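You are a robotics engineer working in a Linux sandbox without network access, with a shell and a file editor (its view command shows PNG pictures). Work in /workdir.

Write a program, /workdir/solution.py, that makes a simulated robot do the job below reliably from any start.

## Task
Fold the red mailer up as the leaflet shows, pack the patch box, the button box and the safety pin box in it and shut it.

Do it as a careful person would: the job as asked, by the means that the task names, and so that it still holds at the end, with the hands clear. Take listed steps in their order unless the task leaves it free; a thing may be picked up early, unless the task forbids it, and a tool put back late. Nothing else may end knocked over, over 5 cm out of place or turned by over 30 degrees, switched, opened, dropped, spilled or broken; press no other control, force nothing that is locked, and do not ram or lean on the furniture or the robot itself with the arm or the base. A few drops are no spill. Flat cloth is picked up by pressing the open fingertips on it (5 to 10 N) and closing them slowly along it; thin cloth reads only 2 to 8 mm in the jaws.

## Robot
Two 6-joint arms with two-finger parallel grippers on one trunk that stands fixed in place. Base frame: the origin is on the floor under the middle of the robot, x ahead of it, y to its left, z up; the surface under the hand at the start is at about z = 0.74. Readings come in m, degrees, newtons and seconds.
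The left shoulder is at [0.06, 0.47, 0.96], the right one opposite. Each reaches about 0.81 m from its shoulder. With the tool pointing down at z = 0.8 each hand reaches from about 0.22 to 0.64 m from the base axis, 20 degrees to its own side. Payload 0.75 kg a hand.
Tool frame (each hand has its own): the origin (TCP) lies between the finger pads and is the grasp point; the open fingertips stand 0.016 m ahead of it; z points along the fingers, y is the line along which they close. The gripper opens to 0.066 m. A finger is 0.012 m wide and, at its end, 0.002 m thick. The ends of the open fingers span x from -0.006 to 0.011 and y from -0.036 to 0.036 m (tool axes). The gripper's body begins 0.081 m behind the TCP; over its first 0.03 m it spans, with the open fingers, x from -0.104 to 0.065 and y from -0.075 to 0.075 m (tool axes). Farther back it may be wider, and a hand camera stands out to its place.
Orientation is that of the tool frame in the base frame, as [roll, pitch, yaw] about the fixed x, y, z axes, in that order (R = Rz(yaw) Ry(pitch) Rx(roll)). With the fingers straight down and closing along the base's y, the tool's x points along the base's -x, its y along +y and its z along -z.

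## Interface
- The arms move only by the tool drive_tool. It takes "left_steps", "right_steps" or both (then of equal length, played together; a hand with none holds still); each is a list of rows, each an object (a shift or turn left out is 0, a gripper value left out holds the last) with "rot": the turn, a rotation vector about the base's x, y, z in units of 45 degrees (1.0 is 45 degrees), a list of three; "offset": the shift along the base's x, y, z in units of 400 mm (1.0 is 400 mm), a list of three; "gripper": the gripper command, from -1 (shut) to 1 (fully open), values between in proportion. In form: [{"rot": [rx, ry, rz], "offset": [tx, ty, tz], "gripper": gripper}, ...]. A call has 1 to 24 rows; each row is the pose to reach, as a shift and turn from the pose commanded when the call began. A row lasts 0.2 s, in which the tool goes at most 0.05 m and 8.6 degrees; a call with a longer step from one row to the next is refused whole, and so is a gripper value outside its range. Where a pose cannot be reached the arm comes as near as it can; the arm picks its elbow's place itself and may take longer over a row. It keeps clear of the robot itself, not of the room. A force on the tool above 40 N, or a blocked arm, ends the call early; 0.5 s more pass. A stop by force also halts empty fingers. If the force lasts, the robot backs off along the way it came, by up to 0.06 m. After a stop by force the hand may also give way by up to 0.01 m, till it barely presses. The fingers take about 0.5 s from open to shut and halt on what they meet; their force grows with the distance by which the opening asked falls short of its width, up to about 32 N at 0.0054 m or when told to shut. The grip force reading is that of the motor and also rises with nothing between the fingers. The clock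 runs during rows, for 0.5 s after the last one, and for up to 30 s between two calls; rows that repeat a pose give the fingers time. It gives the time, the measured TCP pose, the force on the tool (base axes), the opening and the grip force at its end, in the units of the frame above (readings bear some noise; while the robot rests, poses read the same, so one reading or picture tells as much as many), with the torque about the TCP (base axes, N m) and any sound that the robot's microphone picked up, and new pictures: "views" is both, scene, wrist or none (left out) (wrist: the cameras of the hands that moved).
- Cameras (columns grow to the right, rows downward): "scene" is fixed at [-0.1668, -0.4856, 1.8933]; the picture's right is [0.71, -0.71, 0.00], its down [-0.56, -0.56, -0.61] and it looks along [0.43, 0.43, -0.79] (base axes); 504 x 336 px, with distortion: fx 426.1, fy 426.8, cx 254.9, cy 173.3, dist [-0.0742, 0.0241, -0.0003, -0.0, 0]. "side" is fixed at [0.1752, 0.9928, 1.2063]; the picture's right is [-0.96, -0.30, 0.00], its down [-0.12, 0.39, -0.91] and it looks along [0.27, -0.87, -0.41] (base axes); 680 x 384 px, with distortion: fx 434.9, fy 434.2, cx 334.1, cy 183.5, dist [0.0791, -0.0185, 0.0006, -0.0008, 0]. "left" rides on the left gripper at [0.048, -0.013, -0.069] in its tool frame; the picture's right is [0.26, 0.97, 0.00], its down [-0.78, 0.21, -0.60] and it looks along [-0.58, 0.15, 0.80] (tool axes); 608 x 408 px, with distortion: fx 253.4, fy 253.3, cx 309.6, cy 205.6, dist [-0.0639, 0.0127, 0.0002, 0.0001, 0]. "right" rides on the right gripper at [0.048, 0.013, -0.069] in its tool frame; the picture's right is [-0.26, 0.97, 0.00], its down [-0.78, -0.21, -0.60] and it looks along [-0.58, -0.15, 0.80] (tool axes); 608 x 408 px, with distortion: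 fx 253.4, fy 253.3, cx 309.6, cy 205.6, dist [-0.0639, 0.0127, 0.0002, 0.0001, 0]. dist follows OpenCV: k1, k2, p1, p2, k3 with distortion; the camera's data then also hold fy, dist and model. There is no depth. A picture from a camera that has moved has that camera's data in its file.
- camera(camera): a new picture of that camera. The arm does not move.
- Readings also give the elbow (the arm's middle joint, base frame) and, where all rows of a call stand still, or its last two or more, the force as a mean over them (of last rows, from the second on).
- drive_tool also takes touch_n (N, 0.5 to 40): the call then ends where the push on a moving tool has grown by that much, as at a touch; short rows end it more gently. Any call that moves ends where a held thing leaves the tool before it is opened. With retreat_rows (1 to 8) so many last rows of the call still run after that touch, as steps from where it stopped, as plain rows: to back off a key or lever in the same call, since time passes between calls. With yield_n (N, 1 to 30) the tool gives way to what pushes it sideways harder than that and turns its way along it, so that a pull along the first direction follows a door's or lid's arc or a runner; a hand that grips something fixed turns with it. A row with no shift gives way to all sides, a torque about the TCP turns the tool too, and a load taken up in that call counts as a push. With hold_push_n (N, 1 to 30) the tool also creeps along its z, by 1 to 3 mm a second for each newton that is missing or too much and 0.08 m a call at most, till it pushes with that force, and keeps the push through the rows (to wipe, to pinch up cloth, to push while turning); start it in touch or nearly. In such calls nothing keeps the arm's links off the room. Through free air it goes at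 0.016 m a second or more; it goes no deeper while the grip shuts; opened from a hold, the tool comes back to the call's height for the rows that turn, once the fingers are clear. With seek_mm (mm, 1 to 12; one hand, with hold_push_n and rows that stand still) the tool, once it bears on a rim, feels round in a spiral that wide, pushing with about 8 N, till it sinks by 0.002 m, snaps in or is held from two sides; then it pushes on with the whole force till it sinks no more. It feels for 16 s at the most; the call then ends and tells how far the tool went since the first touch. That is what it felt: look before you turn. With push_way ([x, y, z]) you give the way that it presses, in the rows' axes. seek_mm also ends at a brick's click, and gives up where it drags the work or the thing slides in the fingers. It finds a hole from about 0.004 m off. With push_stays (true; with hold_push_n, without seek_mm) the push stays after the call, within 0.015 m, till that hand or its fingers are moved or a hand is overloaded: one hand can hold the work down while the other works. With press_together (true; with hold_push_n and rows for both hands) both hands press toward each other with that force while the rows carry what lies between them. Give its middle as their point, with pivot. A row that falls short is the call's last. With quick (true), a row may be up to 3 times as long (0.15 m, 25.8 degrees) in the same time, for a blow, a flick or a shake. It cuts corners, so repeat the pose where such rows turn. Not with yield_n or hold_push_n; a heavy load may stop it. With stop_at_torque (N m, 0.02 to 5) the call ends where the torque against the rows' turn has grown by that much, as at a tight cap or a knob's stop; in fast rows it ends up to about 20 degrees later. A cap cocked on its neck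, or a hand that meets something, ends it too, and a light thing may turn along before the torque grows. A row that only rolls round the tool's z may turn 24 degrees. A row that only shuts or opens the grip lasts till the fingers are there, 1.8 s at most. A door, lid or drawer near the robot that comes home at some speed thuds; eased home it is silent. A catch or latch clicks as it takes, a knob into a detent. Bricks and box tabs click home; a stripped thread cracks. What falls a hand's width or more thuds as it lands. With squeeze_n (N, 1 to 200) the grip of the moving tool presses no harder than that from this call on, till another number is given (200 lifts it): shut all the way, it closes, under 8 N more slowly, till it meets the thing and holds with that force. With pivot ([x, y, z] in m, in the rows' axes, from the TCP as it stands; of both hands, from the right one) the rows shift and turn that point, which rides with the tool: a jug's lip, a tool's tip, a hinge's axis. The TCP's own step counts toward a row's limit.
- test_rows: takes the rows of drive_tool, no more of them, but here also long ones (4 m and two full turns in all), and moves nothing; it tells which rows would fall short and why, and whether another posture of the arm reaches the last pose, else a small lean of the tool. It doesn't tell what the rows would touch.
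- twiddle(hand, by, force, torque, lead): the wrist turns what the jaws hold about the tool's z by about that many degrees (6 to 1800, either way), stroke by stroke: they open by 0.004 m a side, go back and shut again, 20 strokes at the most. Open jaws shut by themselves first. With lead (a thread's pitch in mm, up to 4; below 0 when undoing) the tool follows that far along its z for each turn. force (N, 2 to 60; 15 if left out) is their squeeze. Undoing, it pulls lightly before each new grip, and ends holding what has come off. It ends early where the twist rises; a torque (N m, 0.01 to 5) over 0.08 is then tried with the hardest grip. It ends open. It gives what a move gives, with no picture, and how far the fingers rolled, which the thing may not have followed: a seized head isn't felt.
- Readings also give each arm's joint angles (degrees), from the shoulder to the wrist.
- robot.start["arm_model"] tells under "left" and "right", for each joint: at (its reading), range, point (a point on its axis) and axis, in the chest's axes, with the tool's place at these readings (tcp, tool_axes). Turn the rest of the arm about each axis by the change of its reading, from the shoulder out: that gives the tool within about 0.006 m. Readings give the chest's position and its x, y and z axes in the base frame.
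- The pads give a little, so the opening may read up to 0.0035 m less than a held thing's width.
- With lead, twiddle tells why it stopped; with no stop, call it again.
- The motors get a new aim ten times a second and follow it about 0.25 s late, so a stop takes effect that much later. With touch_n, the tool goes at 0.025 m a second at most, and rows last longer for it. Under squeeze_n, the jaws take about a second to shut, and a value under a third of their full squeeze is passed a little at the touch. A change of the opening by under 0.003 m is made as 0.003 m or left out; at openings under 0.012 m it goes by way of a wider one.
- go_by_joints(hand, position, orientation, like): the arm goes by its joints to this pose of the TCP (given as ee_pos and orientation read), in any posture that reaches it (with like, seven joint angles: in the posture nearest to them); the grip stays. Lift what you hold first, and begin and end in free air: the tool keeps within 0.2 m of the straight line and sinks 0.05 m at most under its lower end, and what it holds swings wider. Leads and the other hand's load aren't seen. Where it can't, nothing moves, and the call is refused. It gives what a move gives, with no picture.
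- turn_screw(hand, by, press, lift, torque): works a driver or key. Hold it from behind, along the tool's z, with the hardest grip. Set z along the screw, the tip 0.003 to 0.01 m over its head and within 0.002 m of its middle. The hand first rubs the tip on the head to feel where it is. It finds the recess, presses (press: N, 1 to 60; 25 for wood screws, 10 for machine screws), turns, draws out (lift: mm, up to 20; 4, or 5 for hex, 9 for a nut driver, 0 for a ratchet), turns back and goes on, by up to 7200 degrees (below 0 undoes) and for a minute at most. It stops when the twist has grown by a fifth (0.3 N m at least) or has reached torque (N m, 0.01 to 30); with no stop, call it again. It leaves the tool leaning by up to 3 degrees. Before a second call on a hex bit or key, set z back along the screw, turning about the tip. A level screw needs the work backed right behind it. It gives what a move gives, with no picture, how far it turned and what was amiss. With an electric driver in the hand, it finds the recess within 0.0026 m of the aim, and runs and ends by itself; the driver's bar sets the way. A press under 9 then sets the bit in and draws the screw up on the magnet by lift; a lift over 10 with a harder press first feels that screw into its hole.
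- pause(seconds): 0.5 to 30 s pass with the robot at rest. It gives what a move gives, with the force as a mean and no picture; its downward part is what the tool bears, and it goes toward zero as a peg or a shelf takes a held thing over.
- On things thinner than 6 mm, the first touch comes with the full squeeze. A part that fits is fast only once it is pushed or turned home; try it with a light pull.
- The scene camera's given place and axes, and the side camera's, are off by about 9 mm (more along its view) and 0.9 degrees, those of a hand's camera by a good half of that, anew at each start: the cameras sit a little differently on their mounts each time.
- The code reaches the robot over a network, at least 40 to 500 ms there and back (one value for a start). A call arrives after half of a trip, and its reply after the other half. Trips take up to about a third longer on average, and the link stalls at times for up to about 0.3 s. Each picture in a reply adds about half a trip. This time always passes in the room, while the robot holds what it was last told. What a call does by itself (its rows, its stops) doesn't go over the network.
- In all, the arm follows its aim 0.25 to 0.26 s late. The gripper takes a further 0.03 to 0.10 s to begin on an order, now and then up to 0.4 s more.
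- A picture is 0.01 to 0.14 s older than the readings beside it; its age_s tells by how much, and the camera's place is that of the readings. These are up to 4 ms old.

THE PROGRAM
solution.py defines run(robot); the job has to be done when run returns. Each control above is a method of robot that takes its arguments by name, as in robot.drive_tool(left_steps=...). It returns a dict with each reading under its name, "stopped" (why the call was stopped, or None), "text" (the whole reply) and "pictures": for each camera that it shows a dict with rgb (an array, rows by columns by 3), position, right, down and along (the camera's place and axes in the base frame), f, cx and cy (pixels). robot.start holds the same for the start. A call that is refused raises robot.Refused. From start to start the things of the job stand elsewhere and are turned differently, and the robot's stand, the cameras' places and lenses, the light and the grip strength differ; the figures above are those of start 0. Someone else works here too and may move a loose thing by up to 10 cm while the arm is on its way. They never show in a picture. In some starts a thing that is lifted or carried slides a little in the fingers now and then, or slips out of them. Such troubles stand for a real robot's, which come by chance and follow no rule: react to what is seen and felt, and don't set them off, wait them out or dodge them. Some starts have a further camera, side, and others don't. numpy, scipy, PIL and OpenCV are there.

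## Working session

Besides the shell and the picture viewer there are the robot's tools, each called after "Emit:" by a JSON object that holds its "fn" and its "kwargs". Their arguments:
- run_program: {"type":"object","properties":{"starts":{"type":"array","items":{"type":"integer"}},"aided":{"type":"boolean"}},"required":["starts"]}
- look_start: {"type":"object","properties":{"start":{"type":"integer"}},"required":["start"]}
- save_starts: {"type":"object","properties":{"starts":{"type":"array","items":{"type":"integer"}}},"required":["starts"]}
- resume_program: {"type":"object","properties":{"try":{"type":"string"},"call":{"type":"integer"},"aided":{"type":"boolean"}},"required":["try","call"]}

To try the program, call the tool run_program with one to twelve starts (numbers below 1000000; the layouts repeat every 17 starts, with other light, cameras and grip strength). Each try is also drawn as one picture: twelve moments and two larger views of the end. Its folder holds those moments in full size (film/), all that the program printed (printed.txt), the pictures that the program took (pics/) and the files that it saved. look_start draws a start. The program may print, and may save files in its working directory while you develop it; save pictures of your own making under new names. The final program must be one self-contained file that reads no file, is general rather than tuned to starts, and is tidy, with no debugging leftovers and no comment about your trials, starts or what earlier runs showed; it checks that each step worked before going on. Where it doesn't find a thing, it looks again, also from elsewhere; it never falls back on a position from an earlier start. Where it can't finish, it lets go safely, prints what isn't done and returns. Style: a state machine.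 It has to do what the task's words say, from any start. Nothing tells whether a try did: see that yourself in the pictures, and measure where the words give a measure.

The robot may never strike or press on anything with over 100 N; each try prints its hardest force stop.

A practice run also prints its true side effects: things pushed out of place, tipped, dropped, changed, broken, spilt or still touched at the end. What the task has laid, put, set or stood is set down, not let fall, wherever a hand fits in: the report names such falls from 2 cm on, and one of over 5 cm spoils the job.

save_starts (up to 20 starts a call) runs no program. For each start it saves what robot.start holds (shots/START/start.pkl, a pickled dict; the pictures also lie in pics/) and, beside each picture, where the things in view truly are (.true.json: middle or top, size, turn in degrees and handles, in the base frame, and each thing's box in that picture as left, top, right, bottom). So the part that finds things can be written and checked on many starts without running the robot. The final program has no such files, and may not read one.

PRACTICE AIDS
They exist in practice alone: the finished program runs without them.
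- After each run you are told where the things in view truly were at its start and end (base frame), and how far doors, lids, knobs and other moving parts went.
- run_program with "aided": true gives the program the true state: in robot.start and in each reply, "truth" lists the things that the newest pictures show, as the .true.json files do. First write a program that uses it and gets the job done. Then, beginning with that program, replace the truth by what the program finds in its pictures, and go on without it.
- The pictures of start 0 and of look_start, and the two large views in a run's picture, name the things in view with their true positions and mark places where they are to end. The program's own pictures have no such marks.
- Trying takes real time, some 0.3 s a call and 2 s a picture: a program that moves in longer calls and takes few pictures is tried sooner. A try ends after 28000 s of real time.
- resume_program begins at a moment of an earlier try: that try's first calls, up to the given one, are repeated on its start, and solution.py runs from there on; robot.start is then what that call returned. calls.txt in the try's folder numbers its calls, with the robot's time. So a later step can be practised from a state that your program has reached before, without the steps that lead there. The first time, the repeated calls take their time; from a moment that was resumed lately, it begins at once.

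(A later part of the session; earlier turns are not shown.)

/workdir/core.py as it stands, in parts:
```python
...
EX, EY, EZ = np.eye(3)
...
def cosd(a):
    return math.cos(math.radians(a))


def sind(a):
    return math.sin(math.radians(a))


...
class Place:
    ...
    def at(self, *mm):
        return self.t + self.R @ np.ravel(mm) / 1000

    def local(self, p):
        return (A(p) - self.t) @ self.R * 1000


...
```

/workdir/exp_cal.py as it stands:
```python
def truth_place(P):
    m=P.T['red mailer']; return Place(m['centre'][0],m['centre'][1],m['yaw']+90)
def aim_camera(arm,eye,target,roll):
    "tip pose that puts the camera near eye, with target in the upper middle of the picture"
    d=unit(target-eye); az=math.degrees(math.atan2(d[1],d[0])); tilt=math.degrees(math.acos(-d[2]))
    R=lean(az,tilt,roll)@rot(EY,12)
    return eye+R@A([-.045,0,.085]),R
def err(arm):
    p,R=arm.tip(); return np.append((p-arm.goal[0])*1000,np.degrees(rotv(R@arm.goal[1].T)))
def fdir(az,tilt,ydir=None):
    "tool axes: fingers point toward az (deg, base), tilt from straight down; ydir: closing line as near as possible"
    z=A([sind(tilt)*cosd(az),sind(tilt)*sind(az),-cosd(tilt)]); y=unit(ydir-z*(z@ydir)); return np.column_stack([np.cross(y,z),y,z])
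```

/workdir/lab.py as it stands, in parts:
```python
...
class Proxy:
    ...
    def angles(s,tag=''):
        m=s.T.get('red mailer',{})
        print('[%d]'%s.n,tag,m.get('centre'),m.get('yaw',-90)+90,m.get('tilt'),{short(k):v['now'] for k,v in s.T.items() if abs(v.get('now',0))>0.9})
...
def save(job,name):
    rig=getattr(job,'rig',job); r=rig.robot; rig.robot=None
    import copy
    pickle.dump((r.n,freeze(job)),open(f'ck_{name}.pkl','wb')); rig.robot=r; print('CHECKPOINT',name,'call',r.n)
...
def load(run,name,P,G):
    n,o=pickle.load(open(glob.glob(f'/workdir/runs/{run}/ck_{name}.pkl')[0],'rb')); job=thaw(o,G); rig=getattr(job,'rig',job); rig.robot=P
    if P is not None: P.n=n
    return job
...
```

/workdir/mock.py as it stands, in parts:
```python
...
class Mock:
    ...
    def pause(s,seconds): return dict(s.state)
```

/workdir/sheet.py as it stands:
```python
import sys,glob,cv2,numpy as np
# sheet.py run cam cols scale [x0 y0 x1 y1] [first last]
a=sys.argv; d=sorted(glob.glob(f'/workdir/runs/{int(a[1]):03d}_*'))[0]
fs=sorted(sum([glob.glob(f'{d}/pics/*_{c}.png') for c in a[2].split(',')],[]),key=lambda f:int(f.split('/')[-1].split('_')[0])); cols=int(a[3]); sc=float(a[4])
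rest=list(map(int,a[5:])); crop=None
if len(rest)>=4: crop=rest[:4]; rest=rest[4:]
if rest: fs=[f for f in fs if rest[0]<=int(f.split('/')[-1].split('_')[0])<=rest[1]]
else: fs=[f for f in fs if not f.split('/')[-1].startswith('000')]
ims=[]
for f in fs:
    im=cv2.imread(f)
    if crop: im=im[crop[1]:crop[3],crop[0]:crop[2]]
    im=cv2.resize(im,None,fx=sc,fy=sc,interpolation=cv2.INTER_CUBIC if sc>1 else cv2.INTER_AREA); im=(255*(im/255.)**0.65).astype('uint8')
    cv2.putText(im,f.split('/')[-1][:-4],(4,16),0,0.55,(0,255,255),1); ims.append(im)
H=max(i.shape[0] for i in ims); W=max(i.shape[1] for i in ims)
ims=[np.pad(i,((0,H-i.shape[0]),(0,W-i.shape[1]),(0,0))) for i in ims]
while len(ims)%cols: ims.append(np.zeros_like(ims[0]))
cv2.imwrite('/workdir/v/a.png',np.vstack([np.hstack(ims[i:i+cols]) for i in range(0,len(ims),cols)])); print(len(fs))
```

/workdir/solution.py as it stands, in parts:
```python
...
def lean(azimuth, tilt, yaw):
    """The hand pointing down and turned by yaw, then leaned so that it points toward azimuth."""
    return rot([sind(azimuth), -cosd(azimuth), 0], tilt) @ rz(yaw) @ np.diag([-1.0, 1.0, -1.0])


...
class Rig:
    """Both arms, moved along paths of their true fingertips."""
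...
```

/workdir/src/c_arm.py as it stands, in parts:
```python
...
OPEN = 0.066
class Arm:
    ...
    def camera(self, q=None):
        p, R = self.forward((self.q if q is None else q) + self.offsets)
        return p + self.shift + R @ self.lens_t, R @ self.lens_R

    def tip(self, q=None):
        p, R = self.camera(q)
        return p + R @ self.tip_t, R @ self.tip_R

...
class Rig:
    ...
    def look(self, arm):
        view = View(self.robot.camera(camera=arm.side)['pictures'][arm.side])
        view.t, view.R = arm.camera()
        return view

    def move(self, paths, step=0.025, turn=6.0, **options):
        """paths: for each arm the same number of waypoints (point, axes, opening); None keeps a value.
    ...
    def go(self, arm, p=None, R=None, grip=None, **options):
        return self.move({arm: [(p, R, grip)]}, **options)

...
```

View /workdir/v/a.png

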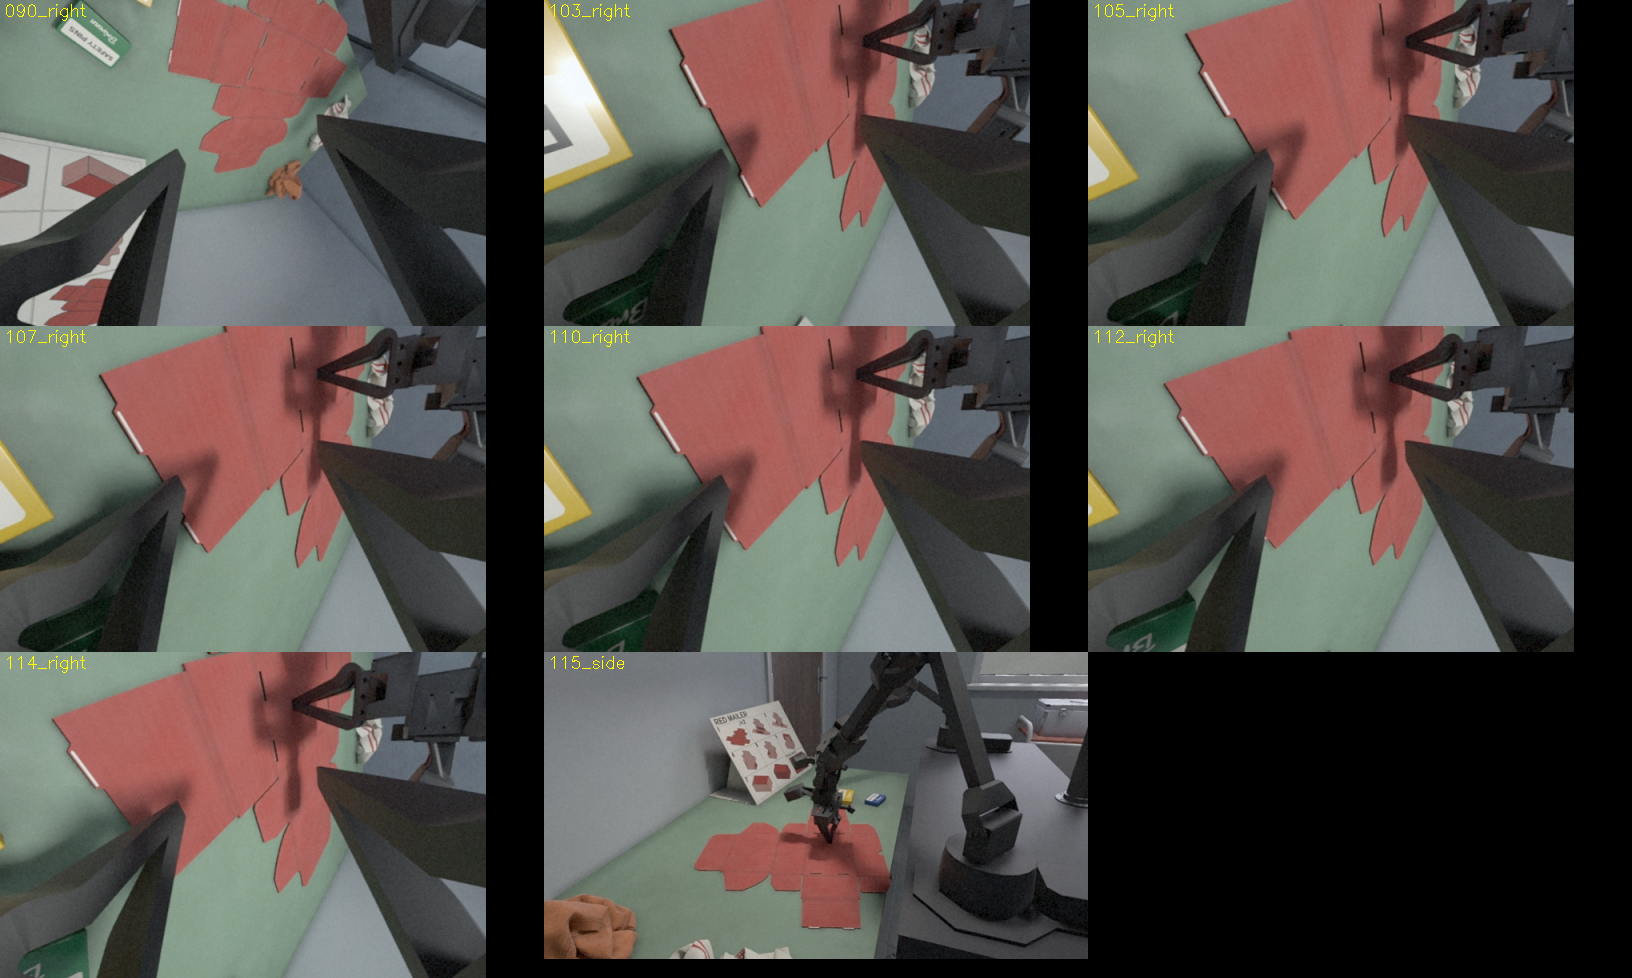

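```bash
cd /workdir && cat exp_cal.py - <<'E' | ./mk.sh
def body(P):
    rig=lab.load('009_start0','a',P,globals()); L,Rr=rig.arms; pl=rig.place; sg=rig.sg
    def st(tag):
        P.angles(tag); print('      L',pl.local(L.tip()[0]),L.force,'R',pl.local(Rr.tip()[0]+Rr.tip()[1][:,1]*sg*Rr.width/2),Rr.force)
    R=fdir(90+pl.yaw,42,-sg*EZ); off=-R[:,1]*sg*OPEN/2
    rig.go(Rr,pl.at(0,-262,12)+off,R); print(err(Rr),Rr.q)
    rig.go(Rr,pl.at(0,-258,0)+off,step=.005); st('down')
    rig.go(Rr,pl.at(0,-245,0)+off,step=.005); rig.look(Rr); st('push')
    for Y,Z in ((-244,6),(-243,12),(-240,20),(-232,30)):
        rig.go(Rr,pl.at(0,Y,Z)+off,step=.003); rig.look(Rr); st('lift')
    P.camera(camera='side')
E
```

```text
(no output)
```

Emit:
{"fn": "resume_program", "kwargs": {"try": "009_start0", "call": 82, "aided": true}}

```text
start 0: the program ran to its end; ended at 118 s after 13 calls; force stops 0; side effects: kit box is still touched; picture: runs/010_start0/film.png
truly, at the start (base frame, m): red mailer middle [0.361, 0.286, 0.741], turned -74.0 degrees; patch box middle [0.398, -0.048, 0.748], turned -84.0 degrees; red mailer inside top [0.365, 0.287, 0.743], turned -74.0 degrees; button box middle [0.298, -0.054, 0.748], turned -105.0 degrees; safety pin box middle [0.476, -0.035, 0.748], turned -108.0 degrees; red mailer front wall middle [0.27, 0.26, 0.741], turned to 0.0 degrees (shut 90.0, open 0.0); red mailer right front ear middle [0.304, 0.143, 0.741], turned to -0.0 degrees (shut 90.0, open 0.0); red mailer right outer wall middle [0.398, 0.156, 0.741], turned to -0.0 degrees (shut 90.0, open 0.0); red mailer back wall middle [0.453, 0.312, 0.741], turned to -0.0 degrees (shut 90.0, open 0.0); red mailer right inner wall middle [0.42,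 0.08, 0.741], turned to 0.0 degrees (shut 90.0, open 0.0); red mailer right wall top middle [0.409, 0.118, 0.741], turned to 0.0 degrees (shut 90.0, open 0.0); red mailer left front ear middle [0.237, 0.377, 0.741], turned to -0.0 degrees (shut 90.0, open 0.0); red mailer right back ear middle [0.485, 0.195, 0.741], turned to 0.0 degrees (shut 90.0, open 0.0); red mailer left outer wall middle [0.324, 0.416, 0.741], turned to -0.0 degrees (shut 90.0, open 0.0); red mailer left back ear middle [0.418, 0.428, 0.741], turned to 0.0 degrees (shut 90.0, open 0.0); red mailer left wall top middle [0.313, 0.454, 0.741], turned to 0.0 degrees (shut 90.0, open 0.0)
truly, at the end (base frame, m): red mailer middle [0.361, 0.286, 0.741], turned -74.0 degrees; patch box middle [0.398, -0.048, 0.748], turned -84.0 degrees; red mailer inside top [0.365, 0.287, 0.743], turned -74.0 degrees; button box middle [0.298, -0.054, 0.748], turned -105.0 degrees; safety pin box middle [0.476, -0.035, 0.748], turned -108.0 degrees; red mailer right inner wall middle [0.42, 0.08, 0.743], turned to 1.0 degrees (shut 90.0, open 0.0); red mailer right wall top middle [0.409, 0.118, 0.742], turned to 1.1 degrees (shut 90.0, open 0.0); red mailer right outer wall middle [0.398, 0.156, 0.742], turned to 0.2 degrees (shut 90.0, open 0.0); red mailer back wall middle [0.453, 0.312, 0.741], turned to 0.0 degrees (shut 90.0, open 0.0); red mailer front wall middle [0.27, 0.26, 0.741], turned to 0.0 degrees (shut 90.0, open 0.0); red mailer right back ear middle [0.485, 0.195, 0.741], turned to 0.0 degrees (shut 90.0, open 0.0); red mailer right front ear middle [0.304, 0.143, 0.741], turned to 0.0 degrees (shut 90.0, open 0.0); red mailer left outer wall middle [0.324, 0.416, 0.741], turned to -0.0 degrees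 (shut 90.0, open 0.0); red mailer left back ear middle [0.418, 0.428, 0.741], turned to 0.0 degrees (shut 90.0, open 0.0); red mailer left front ear middle [0.237, 0.377, 0.742], turned to 0.0 degrees (shut 90.0, open 0.0); red mailer lid middle [0.543, 0.338, 0.741], turned to -0.0 degrees (shut 90.0, open 0.0)
truly, parts that move: red mailer front wall turns from 90 (shut) to 0 (open) degrees: 0 at the start, 0 to 0 on the way, 0 at the end; red mailer right front ear turns from 90 (shut) to 0 (open) degrees: -0 at the start, -0 to -0 on the way, 0 at the end; red mailer right outer wall turns from 90 (shut) to 0 (open) degrees: -0 at the start, -0 to 1.1 on the way, 0.2 at the end; red mailer back wall turns from 90 (shut) to 0 (open) degrees: -0 at the start, -0 to -0 on the way, 0 at the end; red mailer right inner wall turns from 90 (shut) to 0 (open) degrees: 0 at the start, 0 to 1 on the way, 1 at the end; red mailer right wall top turns from 90 (shut) to 0 (open) degrees: 0 at the start, 0 to 1.1 on the way, 1.1 at the end; red mailer left front ear turns from 90 (shut) to 0 (open) degrees: -0 at the start, -0 to -0 on the way, 0 at the end; red mailer right back ear turns from 90 (shut) to 0 (open) degrees: 0 at the start, 0 to 0 on the way, 0 at the end
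```

```bash
cd /workdir && cat runs/010_start0/out.txt; python3 sheet.py 10 right,side 3 0.6
```

```text
[-0.6 -0.8  0.3  0.1  0.3 -0. ] [44.3 61.2 52.1 44.4 55.5  2.4]
[84] down [0.361, 0.286, 0.741] 16.0 0 {}
      L [ -2.1 -39.7   2.5] [-2.1  1.5 14.7] R [   0.2 -257.2    1.4] [-5.  -5.8  1.9]
[86] push [0.361, 0.286, 0.741] 16.0 0 {}
      L [ -2.1 -39.7   2.5] [-1.9  2.8 14.2] R [   2.9 -248.7    1. ] [ -5.9 -10.6   2.9]
[88] lift [0.361, 0.286, 0.741] 16.0 0 {'ro': 1.1}
      L [ -2.  -39.7   2.5] [-2.6  1.5 14.4] R [   3.1 -248.4    5.6] [ 3.  -1.3 -3.1]
[90] lift [0.361, 0.286, 0.741] 16.0 0 {'ri': 1.0, 'rt': 1.1}
      L [ -2.  -39.7   2.5] [-3.1  2.2 14.2] R [   0.3 -242.2   13.7] [ 1.   0.1 -2.3]
[92] lift [0.361, 0.286, 0.741] 16.0 0 {'ri': 1.0, 'rt': 1.1}
      L [ -2.1 -39.8   2.5] [-3.   1.  13.9] R [   0.3 -239.8   21.7] [-1.3 -0.5 -2. ]
[94] lift [0.361, 0.286, 0.741] 16.0 0 {'ri': 1.0, 'rt': 1.1}
      L [ -2.  -39.8   2.6] [-2.6  2.3 13.5] R [  -1.5 -233.4   26.2] [-5.  -5.9  0.5]
real time 32 s
6
```

```bash
cd /workdir && python3 sheet.py 10 right 3 1.6 120 60 380 300
```

```text
5
```

View /workdir/v/a.png

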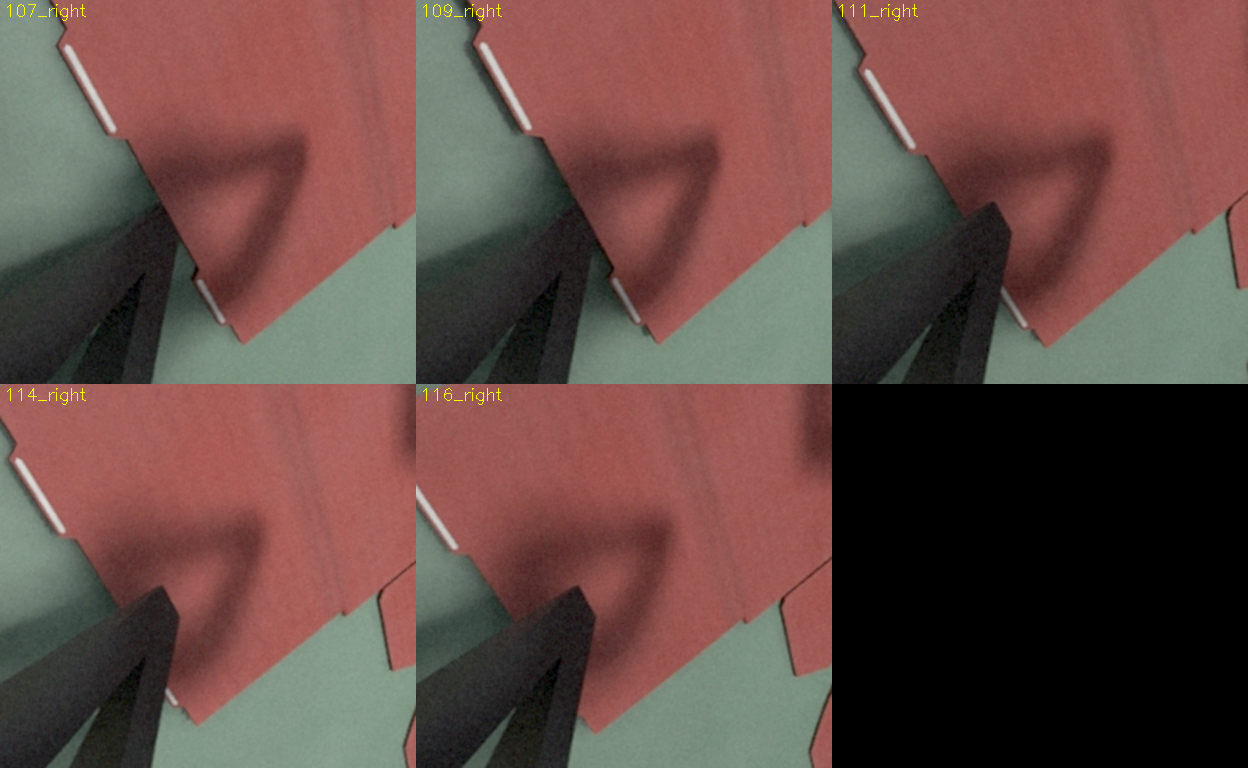

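```bash
cd /workdir && cat exp_cal.py - <<'E' | ./mk.sh
def body(P):
    rig=lab.load('009_start0','a',P,globals()); L,Rr=rig.arms; pl=rig.place; sg=rig.sg
    def st(tag):
        P.camera(camera='right'); P.angles(tag); print('      R',pl.local(Rr.tip()[0]+Rr.tip()[1][:,1]*sg*Rr.width/2),Rr.force)
    R=fdir(90+pl.yaw,42,-sg*EZ); off=-R[:,1]*sg*OPEN/2
    rig.go(L,pl.at(0,-40,-4))
    rig.go(Rr,pl.at(0,-262,12)+off,R)
    for ov,stp in ((7,.004),(12,.004),(7,.012),(12,.002)):
        rig.go(Rr,pl.at(0,-256,0)+off,step=.005)
        rig.go(Rr,pl.at(0,-248.5+ov,0)+off,step=.004); print('push',pl.local(Rr.tip()[0]-off),Rr.force)
        rig.move({Rr:[(pl.at(0,-175-(73.5-ov)*cosd(a),1+(73.5-ov)*sind(a))+off,None,None) for a in (10,20,30)]},step=stp); st(f'lift {ov} {stp}')
        if P.T['right inner wall']['now']+P.T['right wall top']['now']+P.T['right outer wall']['now']>15: break
        rig.move({Rr:[(pl.at(0,-235,12)+off,None,None),(pl.at(0,-235,2)+off,None,None),(pl.at(0,-235,12)+off,None,None),(pl.at(0,-262,12)+off,None,None)]})
    lab.save(rig,'b')
    P.pause(seconds=3); st('wait')
    rig.go(Rr,pl.at(0,-262,30)+off); st('back')
    P.pause(seconds=5); st('wait')
E
```

```text
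(no output)
```

Emit:
{"fn": "resume_program", "kwargs": {"try": "009_start0", "call": 82, "aided": true}}

```text
start 0: the program ran to its end; ended at 135 s after 17 calls; force stops 0; side effects: kit box is still touched; picture: runs/011_start0/film.png
truly, at the start (base frame, m): red mailer middle [0.361, 0.286, 0.741], turned -74.0 degrees; patch box middle [0.398, -0.048, 0.748], turned -84.0 degrees; red mailer inside top [0.365, 0.287, 0.743], turned -74.0 degrees; button box middle [0.298, -0.054, 0.748], turned -105.0 degrees; safety pin box middle [0.476, -0.035, 0.748], turned -108.0 degrees; red mailer front wall middle [0.27, 0.26, 0.741], turned to 0.0 degrees (shut 90.0, open 0.0); red mailer right front ear middle [0.304, 0.143, 0.741], turned to -0.0 degrees (shut 90.0, open 0.0); red mailer right outer wall middle [0.398, 0.156, 0.741], turned to -0.0 degrees (shut 90.0, open 0.0); red mailer back wall middle [0.453, 0.312, 0.741], turned to -0.0 degrees (shut 90.0, open 0.0); red mailer right inner wall middle [0.42, 0.08, 0.741], turned to 0.0 degrees (shut 90.0, open 0.0); red mailer right wall top middle [0.409, 0.118, 0.741], turned to 0.0 degrees (shut 90.0, open 0.0); red mailer left front ear middle [0.237, 0.377, 0.741], turned to -0.0 degrees (shut 90.0, open 0.0); red mailer right back ear middle [0.485, 0.195, 0.741], turned to 0.0 degrees (shut 90.0, open 0.0); red mailer left outer wall middle [0.324, 0.416, 0.741], turned to -0.0 degrees (shut 90.0, open 0.0); red mailer left back ear middle [0.418, 0.428, 0.741], turned to 0.0 degrees (shut 90.0, open 0.0); red mailer left wall top middle [0.313, 0.454, 0.741], turned to 0.0 degrees (shut 90.0, open 0.0)
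truly, at the end (base frame, m): red mailer middle [0.362, 0.286, 0.741], turned -74.0 degrees; patch box middle [0.398, -0.048, 0.748], turned -84.0 degrees; red mailer inside top [0.365, 0.287, 0.743], turned -74.0 degrees; button box middle [0.298, -0.054, 0.748], turned -105.0 degrees; safety pin box middle [0.476, -0.035, 0.748], turned -108.0 degrees; red mailer right inner wall middle [0.421, 0.08, 0.742], turned to 0.2 degrees (shut 90.0, open 0.0); red mailer right outer wall middle [0.399, 0.156, 0.742], turned to 0.1 degrees (shut 90.0, open 0.0); red mailer right wall top middle [0.41, 0.117, 0.742], turned to 0.0 degrees (shut 90.0, open 0.0); red mailer back wall middle [0.454, 0.312, 0.742], turned to 0.0 degrees (shut 90.0, open 0.0); red mailer front wall middle [0.27, 0.259, 0.742], turned to 0.0 degrees (shut 90.0, open 0.0); red mailer right back ear middle [0.486, 0.195, 0.742], turned to 0.0 degrees (shut 90.0, open 0.0); red mailer right front ear middle [0.305, 0.143, 0.742], turned to 0.0 degrees (shut 90.0, open 0.0); red mailer left outer wall middle [0.324, 0.415, 0.742], turned to 0.0 degrees (shut 90.0, open 0.0); red mailer left back ear middle [0.419, 0.428, 0.742], turned to 0.0 degrees (shut 90.0, open 0.0); red mailer left front ear middle [0.238, 0.376, 0.742], turned to 0.0 degrees (shut 90.0, open 0.0); red mailer lid middle [0.544, 0.338, 0.742], turned to -0.0 degrees (shut 90.0, open 0.0)
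truly, parts that move: red mailer front wall turns from 90 (shut) to 0 (open) degrees: 0 at the start, 0 to 0 on the way, 0 at the end; red mailer right front ear turns from 90 (shut) to 0 (open) degrees: -0 at the start, -0 to -0 on the way, 0 at the end; red mailer right outer wall turns from 90 (shut) to 0 (open) degrees: -0 at the start, -0 to 11.9 on the way, 0.1 at the end; red mailer back wall turns from 90 (shut) to 0 (open) degrees: -0 at the start, -0 to -0 on the way, 0 at the end; red mailer right inner wall turns from 90 (shut) to 0 (open) degrees: 0 at the start, 0 to 6.2 on the way, 0.2 at the end; red mailer right wall top turns from 90 (shut) to 0 (open) degrees: 0 at the start, 0 to 6.8 on the way, 0 at the end; red mailer left front ear turns from 90 (shut) to 0 (open) degrees: -0 at the start, -0 to -0 on the way, 0 at the end; red mailer right back ear turns from 90 (shut) to 0 (open) degrees: 0 at the start, 0 to 0 on the way, 0 at the end
```

```bash
cd /workdir && cat runs/011_start0/out.txt
```

```text
push [   4.4 -248.6    0.9] [ -5.4 -12.5   4.9]
[88] lift 7 0.004 [0.361, 0.286, 0.741] 16.0 0 {}
      R [   0.7 -233.    37.6] [-1.4 -1.4 -1.7]
push [   2.3 -239.     1.4] [-5.7 -7.1  3. ]
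[93] lift 12 0.004 [0.362, 0.286, 0.741] 16.0 0 {'ri': 5.7, 'rt': 6.3, 'ro': 11.2}
      R [   1.2 -230.6   32.1] [-0.2 -1.4 -3.3]
CHECKPOINT b call 93
[95] wait [0.362, 0.286, 0.741] 16.0 0 {'ri': 6.2, 'rt': 6.8, 'ro': 11.9}
      R [   1.2 -230.6   32.1] [-0.2 -1.4 -3.3]
[97] back [0.362, 0.286, 0.741] 16.0 0 {}
      R [   1.  -260.7   32.6] [ 5.8  5.1 -2.1]
[99] wait [0.362, 0.286, 0.741] 16.0 0 {}
      R [   1.  -260.7   32.6] [ 5.8  5.1 -2.1]
real time 62 s
```

```bash
cd /workdir && cat exp_cal.py - <<'E' | ./mk.sh
def body(P):
    rig=lab.load('009_start0','a',P,globals()); L,Rr=rig.arms; pl=rig.place; sg=rig.sg
    def tip(): return pl.local(Rr.tip()[0]+Rr.tip()[1][:,1]*sg*Rr.width/2)
    def ang(): 
        P.camera(camera='right'); return [P.T.get(k,{}).get('now') for k in ('right inner wall','right wall top','right outer wall')],P.T['red mailer']['centre']
    rig.go(L,pl.at(0,-40,-5))
    for tilt,dz in ((42,0),(42,-3),(42,1.5),(32,0),(32,-3),(24,0),(24,-3),(47,0),(42,0)):
        R=fdir(90+pl.yaw,tilt,-sg*EZ); off=-R[:,1]*sg*OPEN/2
        try: rig.go(Rr,pl.at(-5,-258,12)+off,R)
        except Trouble as e: print(e); continue
        rig.go(Rr,pl.at(-5,-255,dz)+off,step=.005); print('--',tilt,dz,'down',tip(),Rr.force)
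        for ov in (5,9,13,17):
            rig.go(Rr,pl.at(-5,-248.5+ov,dz)+off,step=.004); print('   push',ov,tip(),Rr.force)
            if tip()[1]>-244: break
        rig.go(Rr,pl.at(-5,-248.5+ov,14)+off,step=.004); print('   lift',tip(),ang())
        rig.move({Rr:[(pl.at(-5,-275,18)+off,None,None),(pl.at(-5,-235,16)+off,None,None),(pl.at(-5,-235,1)+off,None,None),(pl.at(-5,-235,12)+off,None,None)]}); print('   flat',ang())
E
```

```text
(no output)
```

Emit:
{"fn": "resume_program", "kwargs": {"try": "009_start0", "call": 82, "aided": true}}

```text
start 0: the program ran to its end; ended at 151 s after 33 calls; force stops 0; side effects: kit box is still touched; kit box right inner is still touched; picture: runs/012_start0/film.png
truly, at the start (base frame, m): red mailer middle [0.361, 0.286, 0.741], turned -74.0 degrees; patch box middle [0.398, -0.048, 0.748], turned -84.0 degrees; red mailer inside top [0.365, 0.287, 0.743], turned -74.0 degrees; button box middle [0.298, -0.054, 0.748], turned -105.0 degrees; safety pin box middle [0.476, -0.035, 0.748], turned -108.0 degrees; red mailer front wall middle [0.27, 0.26, 0.741], turned to 0.0 degrees (shut 90.0, open 0.0); red mailer right front ear middle [0.304, 0.143, 0.741], turned to -0.0 degrees (shut 90.0, open 0.0); red mailer right outer wall middle [0.398, 0.156, 0.741], turned to -0.0 degrees (shut 90.0, open 0.0); red mailer back wall middle [0.453, 0.312, 0.741], turned to -0.0 degrees (shut 90.0, open 0.0); red mailer right inner wall middle [0.42, 0.08, 0.741], turned to 0.0 degrees (shut 90.0, open 0.0); red mailer right wall top middle [0.409, 0.118, 0.741], turned to 0.0 degrees (shut 90.0, open 0.0); red mailer left front ear middle [0.237, 0.377, 0.741], turned to -0.0 degrees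 (shut 90.0, open 0.0); red mailer right back ear middle [0.485, 0.195, 0.741], turned to 0.0 degrees (shut 90.0, open 0.0); red mailer left outer wall middle [0.324, 0.416, 0.741], turned to -0.0 degrees (shut 90.0, open 0.0); red mailer left back ear middle [0.418, 0.428, 0.741], turned to 0.0 degrees (shut 90.0, open 0.0); red mailer left wall top middle [0.313, 0.454, 0.741], turned to 0.0 degrees (shut 90.0, open 0.0)
truly, at the end (base frame, m): red mailer middle [0.363, 0.288, 0.741], turned -73.0 degrees; patch box middle [0.398, -0.048, 0.748], turned -84.0 degrees; red mailer inside top [0.366, 0.289, 0.743], turned -73.0 degrees; button box middle [0.298, -0.054, 0.748], turned -105.0 degrees; safety pin box middle [0.476, -0.035, 0.748], turned -108.0 degrees; red mailer right inner wall middle [0.426, 0.084, 0.743], turned to 0.9 degrees (shut 90.0, open 0.0); red mailer right wall top middle [0.415, 0.121, 0.742], turned to 0.9 degrees (shut 90.0, open 0.0); red mailer right outer wall middle [0.403, 0.159, 0.742], turned to 0.2 degrees (shut 90.0, open 0.0); red mailer back wall middle [0.454, 0.316, 0.742], turned to 0.0 degrees (shut 90.0, open 0.0); red mailer front wall middle [0.272, 0.26, 0.742], turned to 0.0 degrees (shut 90.0, open 0.0); red mailer right back ear middle [0.489, 0.2, 0.742], turned to 0.0 degrees (shut 90.0, open 0.0); red mailer right front ear middle [0.309, 0.144, 0.742], turned to 0.0 degrees (shut 90.0, open 0.0); red mailer left outer wall middle [0.322, 0.417, 0.742], turned to 0.0 degrees (shut 90.0, open 0.0); red mailer left back ear middle [0.416, 0.432, 0.742], turned to 0.0 degrees (shut 90.0, open 0.0); red mailer left front ear middle [0.237, 0.376, 0.742], turned to 0.0 degrees (shut 90.0, open 0.0); red mailer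 lid middle [0.543, 0.344, 0.742], turned to -0.0 degrees (shut 90.0, open 0.0)
truly, parts that move: red mailer front wall turns from 90 (shut) to 0 (open) degrees: 0 at the start, 0 to 0 on the way, 0 at the end; red mailer right front ear turns from 90 (shut) to 0 (open) degrees: -0 at the start, -0 to -0 on the way, 0 at the end; red mailer right outer wall turns from 90 (shut) to 0 (open) degrees: -0 at the start, -0 to 6.5 on the way, 0.2 at the end; red mailer back wall turns from 90 (shut) to 0 (open) degrees: -0 at the start, -0 to -0 on the way, 0 at the end; red mailer right inner wall turns from 90 (shut) to 0 (open) degrees: 0 at the start, 0 to 3.1 on the way, 0.9 at the end; red mailer right wall top turns from 90 (shut) to 0 (open) degrees: 0 at the start, 0 to 3.1 on the way, 0.9 at the end; red mailer left front ear turns from 90 (shut) to 0 (open) degrees: -0 at the start, -0 to -0 on the way, 0 at the end; red mailer right back ear turns from 90 (shut) to 0 (open) degrees: 0 at the start, 0 to 0 on the way, 0 at the end
```

```bash
cd /workdir && cat runs/012_start0/out.txt
```

```text
-- 42 0 down [  -3.4 -254.3    2.4] [-3.8 -3.3  2.3]
   push 5 [  -1.9 -248.8    1. ] [-5.1 -9.9  3.8]
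   push 9 [   0.5 -248.6    1.1] [ -5.1 -13.9   5.2]
   push 13 [   2.7 -248.4    0.9] [ -5.7 -16.8   5.8]
   push 17 [   4.6 -248.4    0.9] [ -4.4 -18.1   6. ]
   lift [   3.3 -247.9    8.8] ([3.1, 3.0, -0.0], [0.361, 0.286, 0.741])
   flat ([0.9, 0.8, 0.0], [0.362, 0.286, 0.741])
-- 42 -3 down [  -2.7 -253.9    1.1] [-5.2 -7.7  3.8]
   push 5 [  -0.5 -247.2    1.1] [-4.8 -8.7  5.6]
   push 9 [   0.1 -244.5    1.2] [-3.1 -8.2  4.7]
   push 13 [  -0.1 -239.6    1. ] [-5.3 -8.7  5.4]
   lift [  -4.2 -236.4   13.7] ([2.7, 3.1, 6.5], [0.362, 0.286, 0.741])
   flat ([0.9, 0.8, 0.0], [0.362, 0.286, 0.741])
-- 42 1.5 down [  -4.4 -253.9    2.7] [-3.7 -4.2  1.7]
   push 5 [  -3.4 -249.1    1.1] [ -6.9 -11.    4.8]
   push 9 [  -1.7 -248.6    1.1] [ -7.2 -15.6   5. ]
   push 13 [   0.8 -248.     1.1] [ -7.5 -16.2   5.1]
   push 17 [   3.6 -246.9    1. ] [ -7.  -20.3   6.4]
   lift [   4.1 -246.5    9.2] ([2.1, 2.2, 1.3], [0.362, 0.288, 0.741])
   flat ([1.0, 0.9, 0.1], [0.362, 0.288, 0.741])
-- 32 0 down [  -3.8 -254.1    2. ] [-4.4 -4.   0.3]
   push 5 [  -3.6 -246.7    0.6] [-6.7 -9.6  1.5]
Traceback (most recent call last):
  File "/workdir/lab.py", line 52, in main
    try: body(P)
         ~~~~^^^
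  File "solution.py", line 582, in body
    rig.go(Rr,pl.at(-5,-248.5+ov,dz)+off,step=.004); print('   push',ov,tip(),Rr.force)
    ~~~~~~^^^^^^^^^^^^^^^^^^^^^^^^^^^^^^^^^^^^^^^^^
  File "solution.py", line 540, in go
    return self.move({arm: [(p, R, grip)]}, **options)
           ~~~~~~~~~^^^^^^^^^^^^^^^^^^^^^^^^^^^^^^^^^^
  File "solution.py", line 499, in move
    raise Trouble(f'the {arm.side} hand cannot reach {pose[0].round(3)}')
<run_path>.Trouble: the right hand cannot reach [0.4 0.1 0.8]
real time 105 s
```

```bash
cd /workdir && cat exp_cal.py - <<'E' | ./mk.sh
def body(P):
    rig=lab.load('011_start0','b',P,globals()); L,Rr=rig.arms; pl=rig.place; sg=rig.sg
    def ang(tag): 
        P.camera(camera='side'); print(tag,pl.local(Rr.tip()[0]),Rr.force,[P.T.get(k,{}).get('now') for k in ('right outer wall','right wall top','right inner wall')],P.T.get('red mailer',{}).get('centre'))
    rig.move({L:[(pl.at(0,-40,15),None,None),(pl.at(0,40,15),lean(90,-20,0),None),(pl.at(0,40,-3),None,None)]})
    R=fdir(90+pl.yaw,55,-sg*EZ); off=-R[:,1]*sg*OPEN/2
    rig.go(Rr,pl.at(0,-215,45)+off,R); ang('in')
    R=fdir(75+pl.yaw,70,-sg*EZ); off=-R[:,1]*sg*OPEN/2
    rig.go(Rr,pl.at(0,-185,50)+off,R); ang('in')
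    rig.go(Rr,pl.at(0,-180,50),R,0); ang('shut')
    for Y,Z in ((-160,50),(-140,55),(-120,58),(-100,60),(-85,60),(-70,55),(-70,55)):
        try: rig.go(Rr,pl.at(0,Y,Z),step=.012); ang('load')
        except Trouble as e: print(e); break
        rig.go(Rr,pl.at(0,-200,40),step=.02); ang('  free')
    P.pause(seconds=20); ang('later')
E
cat > dry2.sh <<'E'
#!/bin/bash
cd /workdir; python3 - <<'F'
import solution,mock,lab
lab.save=lambda *a:None
P=lab.Proxy(mock.Mock(0)); solution.Rig.look=lambda s,a:None
old=lab.load
def load(run,name,P_,G):
    j=old(run,name,P_,G); P._r=mock.Mock(0,getattr(j,'rig',j)); return j
lab.load=load
solution.body(P)
F
E
chmod +x dry2.sh; ./dry2.sh | cut -c1-60
```

```text
in [  -0.1 -196.1   72. ] [-0.6  0.6 -0.5] [-0.0, 0.0, 0.0] 
in [   2.9 -174.1   81. ] [-0.6  0.6 -0.5] [-0.0, 0.0, 0.0] 
shut [  -0. -180.   50.] [-0.6  0.6 -0.5] [-0.0, 0.0, 0.0] [
load [  -0.  -160.    49.9] [-0.6  0.6 -0.5] [-0.0, 0.0, 0.0
  free [  -0.1 -200.    39.9] [-0.6  0.6 -0.5] [-0.0, 0.0, 0
load [  -0.  -140.    54.9] [-0.6  0.6 -0.5] [-0.0, 0.0, 0.0
  free [  -0.1 -200.    39.9] [-0.6  0.6 -0.5] [-0.0, 0.0, 0
load [  -0.  -120.    57.9] [-0.6  0.6 -0.5] [-0.0, 0.0, 0.0
  free [  -0.1 -200.    39.9] [-0.6  0.6 -0.5] [-0.0, 0.0, 0
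the right hand cannot reach [0.4 0.2 0.8]
later [  -0.1 -200.    39.9] [-0.6  0.6 -0.5] [-0.0, 0.0, 0.
```

```bash
cd /workdir && sed -i 's/R=fdir(75+pl.yaw,70,-sg\*EZ)/R=fdir(65,66,-sg*EZ)/; s/(-100,60),(-85,60),(-70,55),(-70,55))/(-100,65),(-85,68),(-70,68),(-70,68))/' solution.py && ./dry2.sh | cut -c1-40 | tail -4
```

```text
  free [  -0.1 -200.    39.9] [-0.6  0.6
load [ -0.  -70.   67.9] [-0.6  0.6 -0.5
  free [  -0.1 -200.    39.9] [-0.6  0.6
later [  -0.1 -200.    39.9] [-0.6  0.6 
```

Emit:
{"fn": "resume_program", "kwargs": {"try": "011_start0", "call": 93, "aided": true}}

```text
start 0: the program ran to its end; ended at 194 s after 37 calls; force stops 0; side effects: kit box is still touched; kit box right inner is still touched; picture: runs/013_start0/film.png
truly, at the start (base frame, m): red mailer middle [0.361, 0.286, 0.741], turned -74.0 degrees; patch box middle [0.398, -0.048, 0.748], turned -84.0 degrees; red mailer inside top [0.365, 0.287, 0.743], turned -74.0 degrees; button box middle [0.298, -0.054, 0.748], turned -105.0 degrees; safety pin box middle [0.476, -0.035, 0.748], turned -108.0 degrees; red mailer front wall middle [0.27, 0.26, 0.741], turned to 0.0 degrees (shut 90.0, open 0.0); red mailer right front ear middle [0.304, 0.143, 0.741], turned to -0.0 degrees (shut 90.0, open 0.0); red mailer right outer wall middle [0.398, 0.156, 0.741], turned to -0.0 degrees (shut 90.0, open 0.0); red mailer back wall middle [0.453, 0.312, 0.741], turned to -0.0 degrees (shut 90.0, open 0.0); red mailer right inner wall middle [0.42, 0.08, 0.741], turned to 0.0 degrees (shut 90.0, open 0.0); red mailer right wall top middle [0.409, 0.118, 0.741], turned to 0.0 degrees (shut 90.0, open 0.0); red mailer left front ear middle [0.237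, 0.377, 0.741], turned to -0.0 degrees (shut 90.0, open 0.0); red mailer right back ear middle [0.485, 0.195, 0.741], turned to 0.0 degrees (shut 90.0, open 0.0); red mailer left outer wall middle [0.324, 0.416, 0.741], turned to -0.0 degrees (shut 90.0, open 0.0); red mailer left back ear middle [0.418, 0.428, 0.741], turned to 0.0 degrees (shut 90.0, open 0.0); red mailer left wall top middle [0.313, 0.454, 0.741], turned to 0.0 degrees (shut 90.0, open 0.0)
truly, at the end (base frame, m): red mailer middle [0.366, 0.292, 0.742], turned -81.0 degrees; patch box middle [0.398, -0.065, 0.748], turned -80.0 degrees; red mailer inside top [0.37, 0.292, 0.743], turned -81.0 degrees; button box middle [0.298, -0.054, 0.748], turned -105.0 degrees; safety pin box middle [0.476, -0.035, 0.748], turned -108.0 degrees; red mailer right inner wall middle [0.398, 0.091, 0.79], turned to 3.6 degrees (shut 90.0, open 0.0); red mailer right wall top middle [0.393, 0.126, 0.774], turned to -5.2 degrees (shut 90.0, open 0.0); red mailer right outer wall middle [0.387, 0.162, 0.758], turned to 25.3 degrees (shut 90.0, open 0.0); red mailer front wall middle [0.272, 0.277, 0.742], turned to 0.0 degrees (shut 90.0, open 0.0); red mailer left outer wall middle [0.345, 0.425, 0.742], turned to 0.1 degrees (shut 90.0, open 0.0); red mailer back wall middle [0.461, 0.307, 0.742], turned to 0.2 degrees (shut 90.0, open 0.0); red mailer left front ear middle [0.254, 0.397, 0.743], turned to 1.1 degrees (shut 90.0, open 0.0); red mailer left back ear middle [0.44, 0.426, 0.742], turned to 1.1 degrees (shut 90.0, open 0.0); red mailer right front ear middle [0.292, 0.157, 0.742], turned to 0.0 degrees (shut 90.0, open 0.0); red mailer right back ear middle [0.478, 0.186, 0.742], turned to 0.0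 degrees (shut 90.0, open 0.0); red mailer left wall top middle [0.339, 0.464, 0.742], turned to 0.4 degrees (shut 90.0, open 0.0)
truly, parts that move: red mailer front wall turns from 90 (shut) to 0 (open) degrees: 0 at the start, 0 to 0 on the way, 0 at the end; red mailer right front ear turns from 90 (shut) to 0 (open) degrees: -0 at the start, -0 to -0 on the way, 0 at the end; red mailer right outer wall turns from 90 (shut) to 0 (open) degrees: -0 at the start, -0 to 119.1 on the way, 25.3 at the end; red mailer back wall turns from 90 (shut) to 0 (open) degrees: -0 at the start, -0 to 0.4 on the way, 0.2 at the end; red mailer right inner wall turns from 90 (shut) to 0 (open) degrees: 0 at the start, -13.9 to 7 on the way, 3.6 at the end; red mailer right wall top turns from 90 (shut) to 0 (open) degrees: 0 at the start, -84.9 to 7.9 on the way, -5.2 at the end; red mailer left front ear turns from 90 (shut) to 0 (open) degrees: -0 at the start, -0 to 1.4 on the way, 1.1 at the end; red mailer right back ear turns from 90 (shut) to 0 (open) degrees: 0 at the start, 0 to 0.1 on the way, 0 at the end
```

```bash
cd /workdir && cat runs/013_start0/out.txt;  python3 sheet.py 13 side 5 1.5 250 90 450 270
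```

```text
in [   2.9 -197.1   75.1] [ 5.2  4.2 -3.1] [15.6, 7.9, 7.0] [0.36, 0.29, 0.741]
in [  10.3 -178.5   76.9] [ 3.5  2.3 -3.6] [24.0, 6.3, 5.2] [0.36, 0.29, 0.741]
shut [   6.5 -184.4   53.4] [ 3.4 -3.8  3.5] [29.3, 0.3, -0.2] [0.36, 0.29, 0.741]
load [  10.3 -170.7   53.5] [ -0.4 -11.4   3.9] [34.2, -1.6, -2.8] [0.36, 0.292, 0.741]
  free [  -8.7 -186.4   45. ] [ 2.5 14.   0. ] [25.1, 0.5, 0.0] [0.357, 0.288, 0.742]
load [  14.7 -144.8   79.5] [ -3.1 -13.2  11.7] [62.3, -22.7, -13.9] [0.364, 0.298, 0.741]
  free [ -12.3 -185.4   42.1] [ 1.9 15.6 -1.6] [23.6, -2.6, 3.3] [0.358, 0.29, 0.742]
load [  11.8 -120.7   86.2] [ 1.2 -8.3 10.6] [80.9, -46.4, -10.3] [0.365, 0.301, 0.741]
  free [ -12.1 -183.9   41.6] [ 1.4 15.9 -6. ] [23.4, -4.9, 5.4] [0.36, 0.292, 0.742]
load [   8.9 -100.    86.3] [-0.7 -5.6  8.2] [97.6, -65.7, -7.8] [0.365, 0.301, 0.741]
  free [ -13.2 -184.3   41.5] [ 1.3 15.4 -7.2] [23.0, -4.6, 5.9] [0.361, 0.292, 0.742]
load [  9.  -88.4  84.1] [ 2.7 -5.4  6.3] [107.9, -74.7, -8.2] [0.366, 0.301, 0.741]
  free [ -12.5 -184.9   41.4] [ 1.3 16.2 -7.9] [23.1, -4.5, 5.6] [0.363, 0.293, 0.742]
load [  9.8 -75.6  78.8] [ 4.5 -4.7  5.6] [119.1, -84.9, -8.7] [0.368, 0.301, 0.741]
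  free [ -11.8 -185.2   41.6] [ 2.1 15.3 -7.6] [22.7, -3.9, 5.4] [0.364, 0.293, 0.742]
load [ 11.4 -75.9  79.1] [ 3.9 -5.4  5.3] [119.0, -84.7, -8.8] [0.369, 0.302, 0.741]
  free [ -11.  -185.3   41.8] [ 1.3 13.9 -6.5] [22.6, -4.0, 5.5] [0.366, 0.294, 0.742]
later [ -11.  -185.3   41.8] [ 1.3 13.9 -6.5] [25.3, -5.2, 3.6] [0.366, 0.292, 0.742]
real time 160 s
18
```

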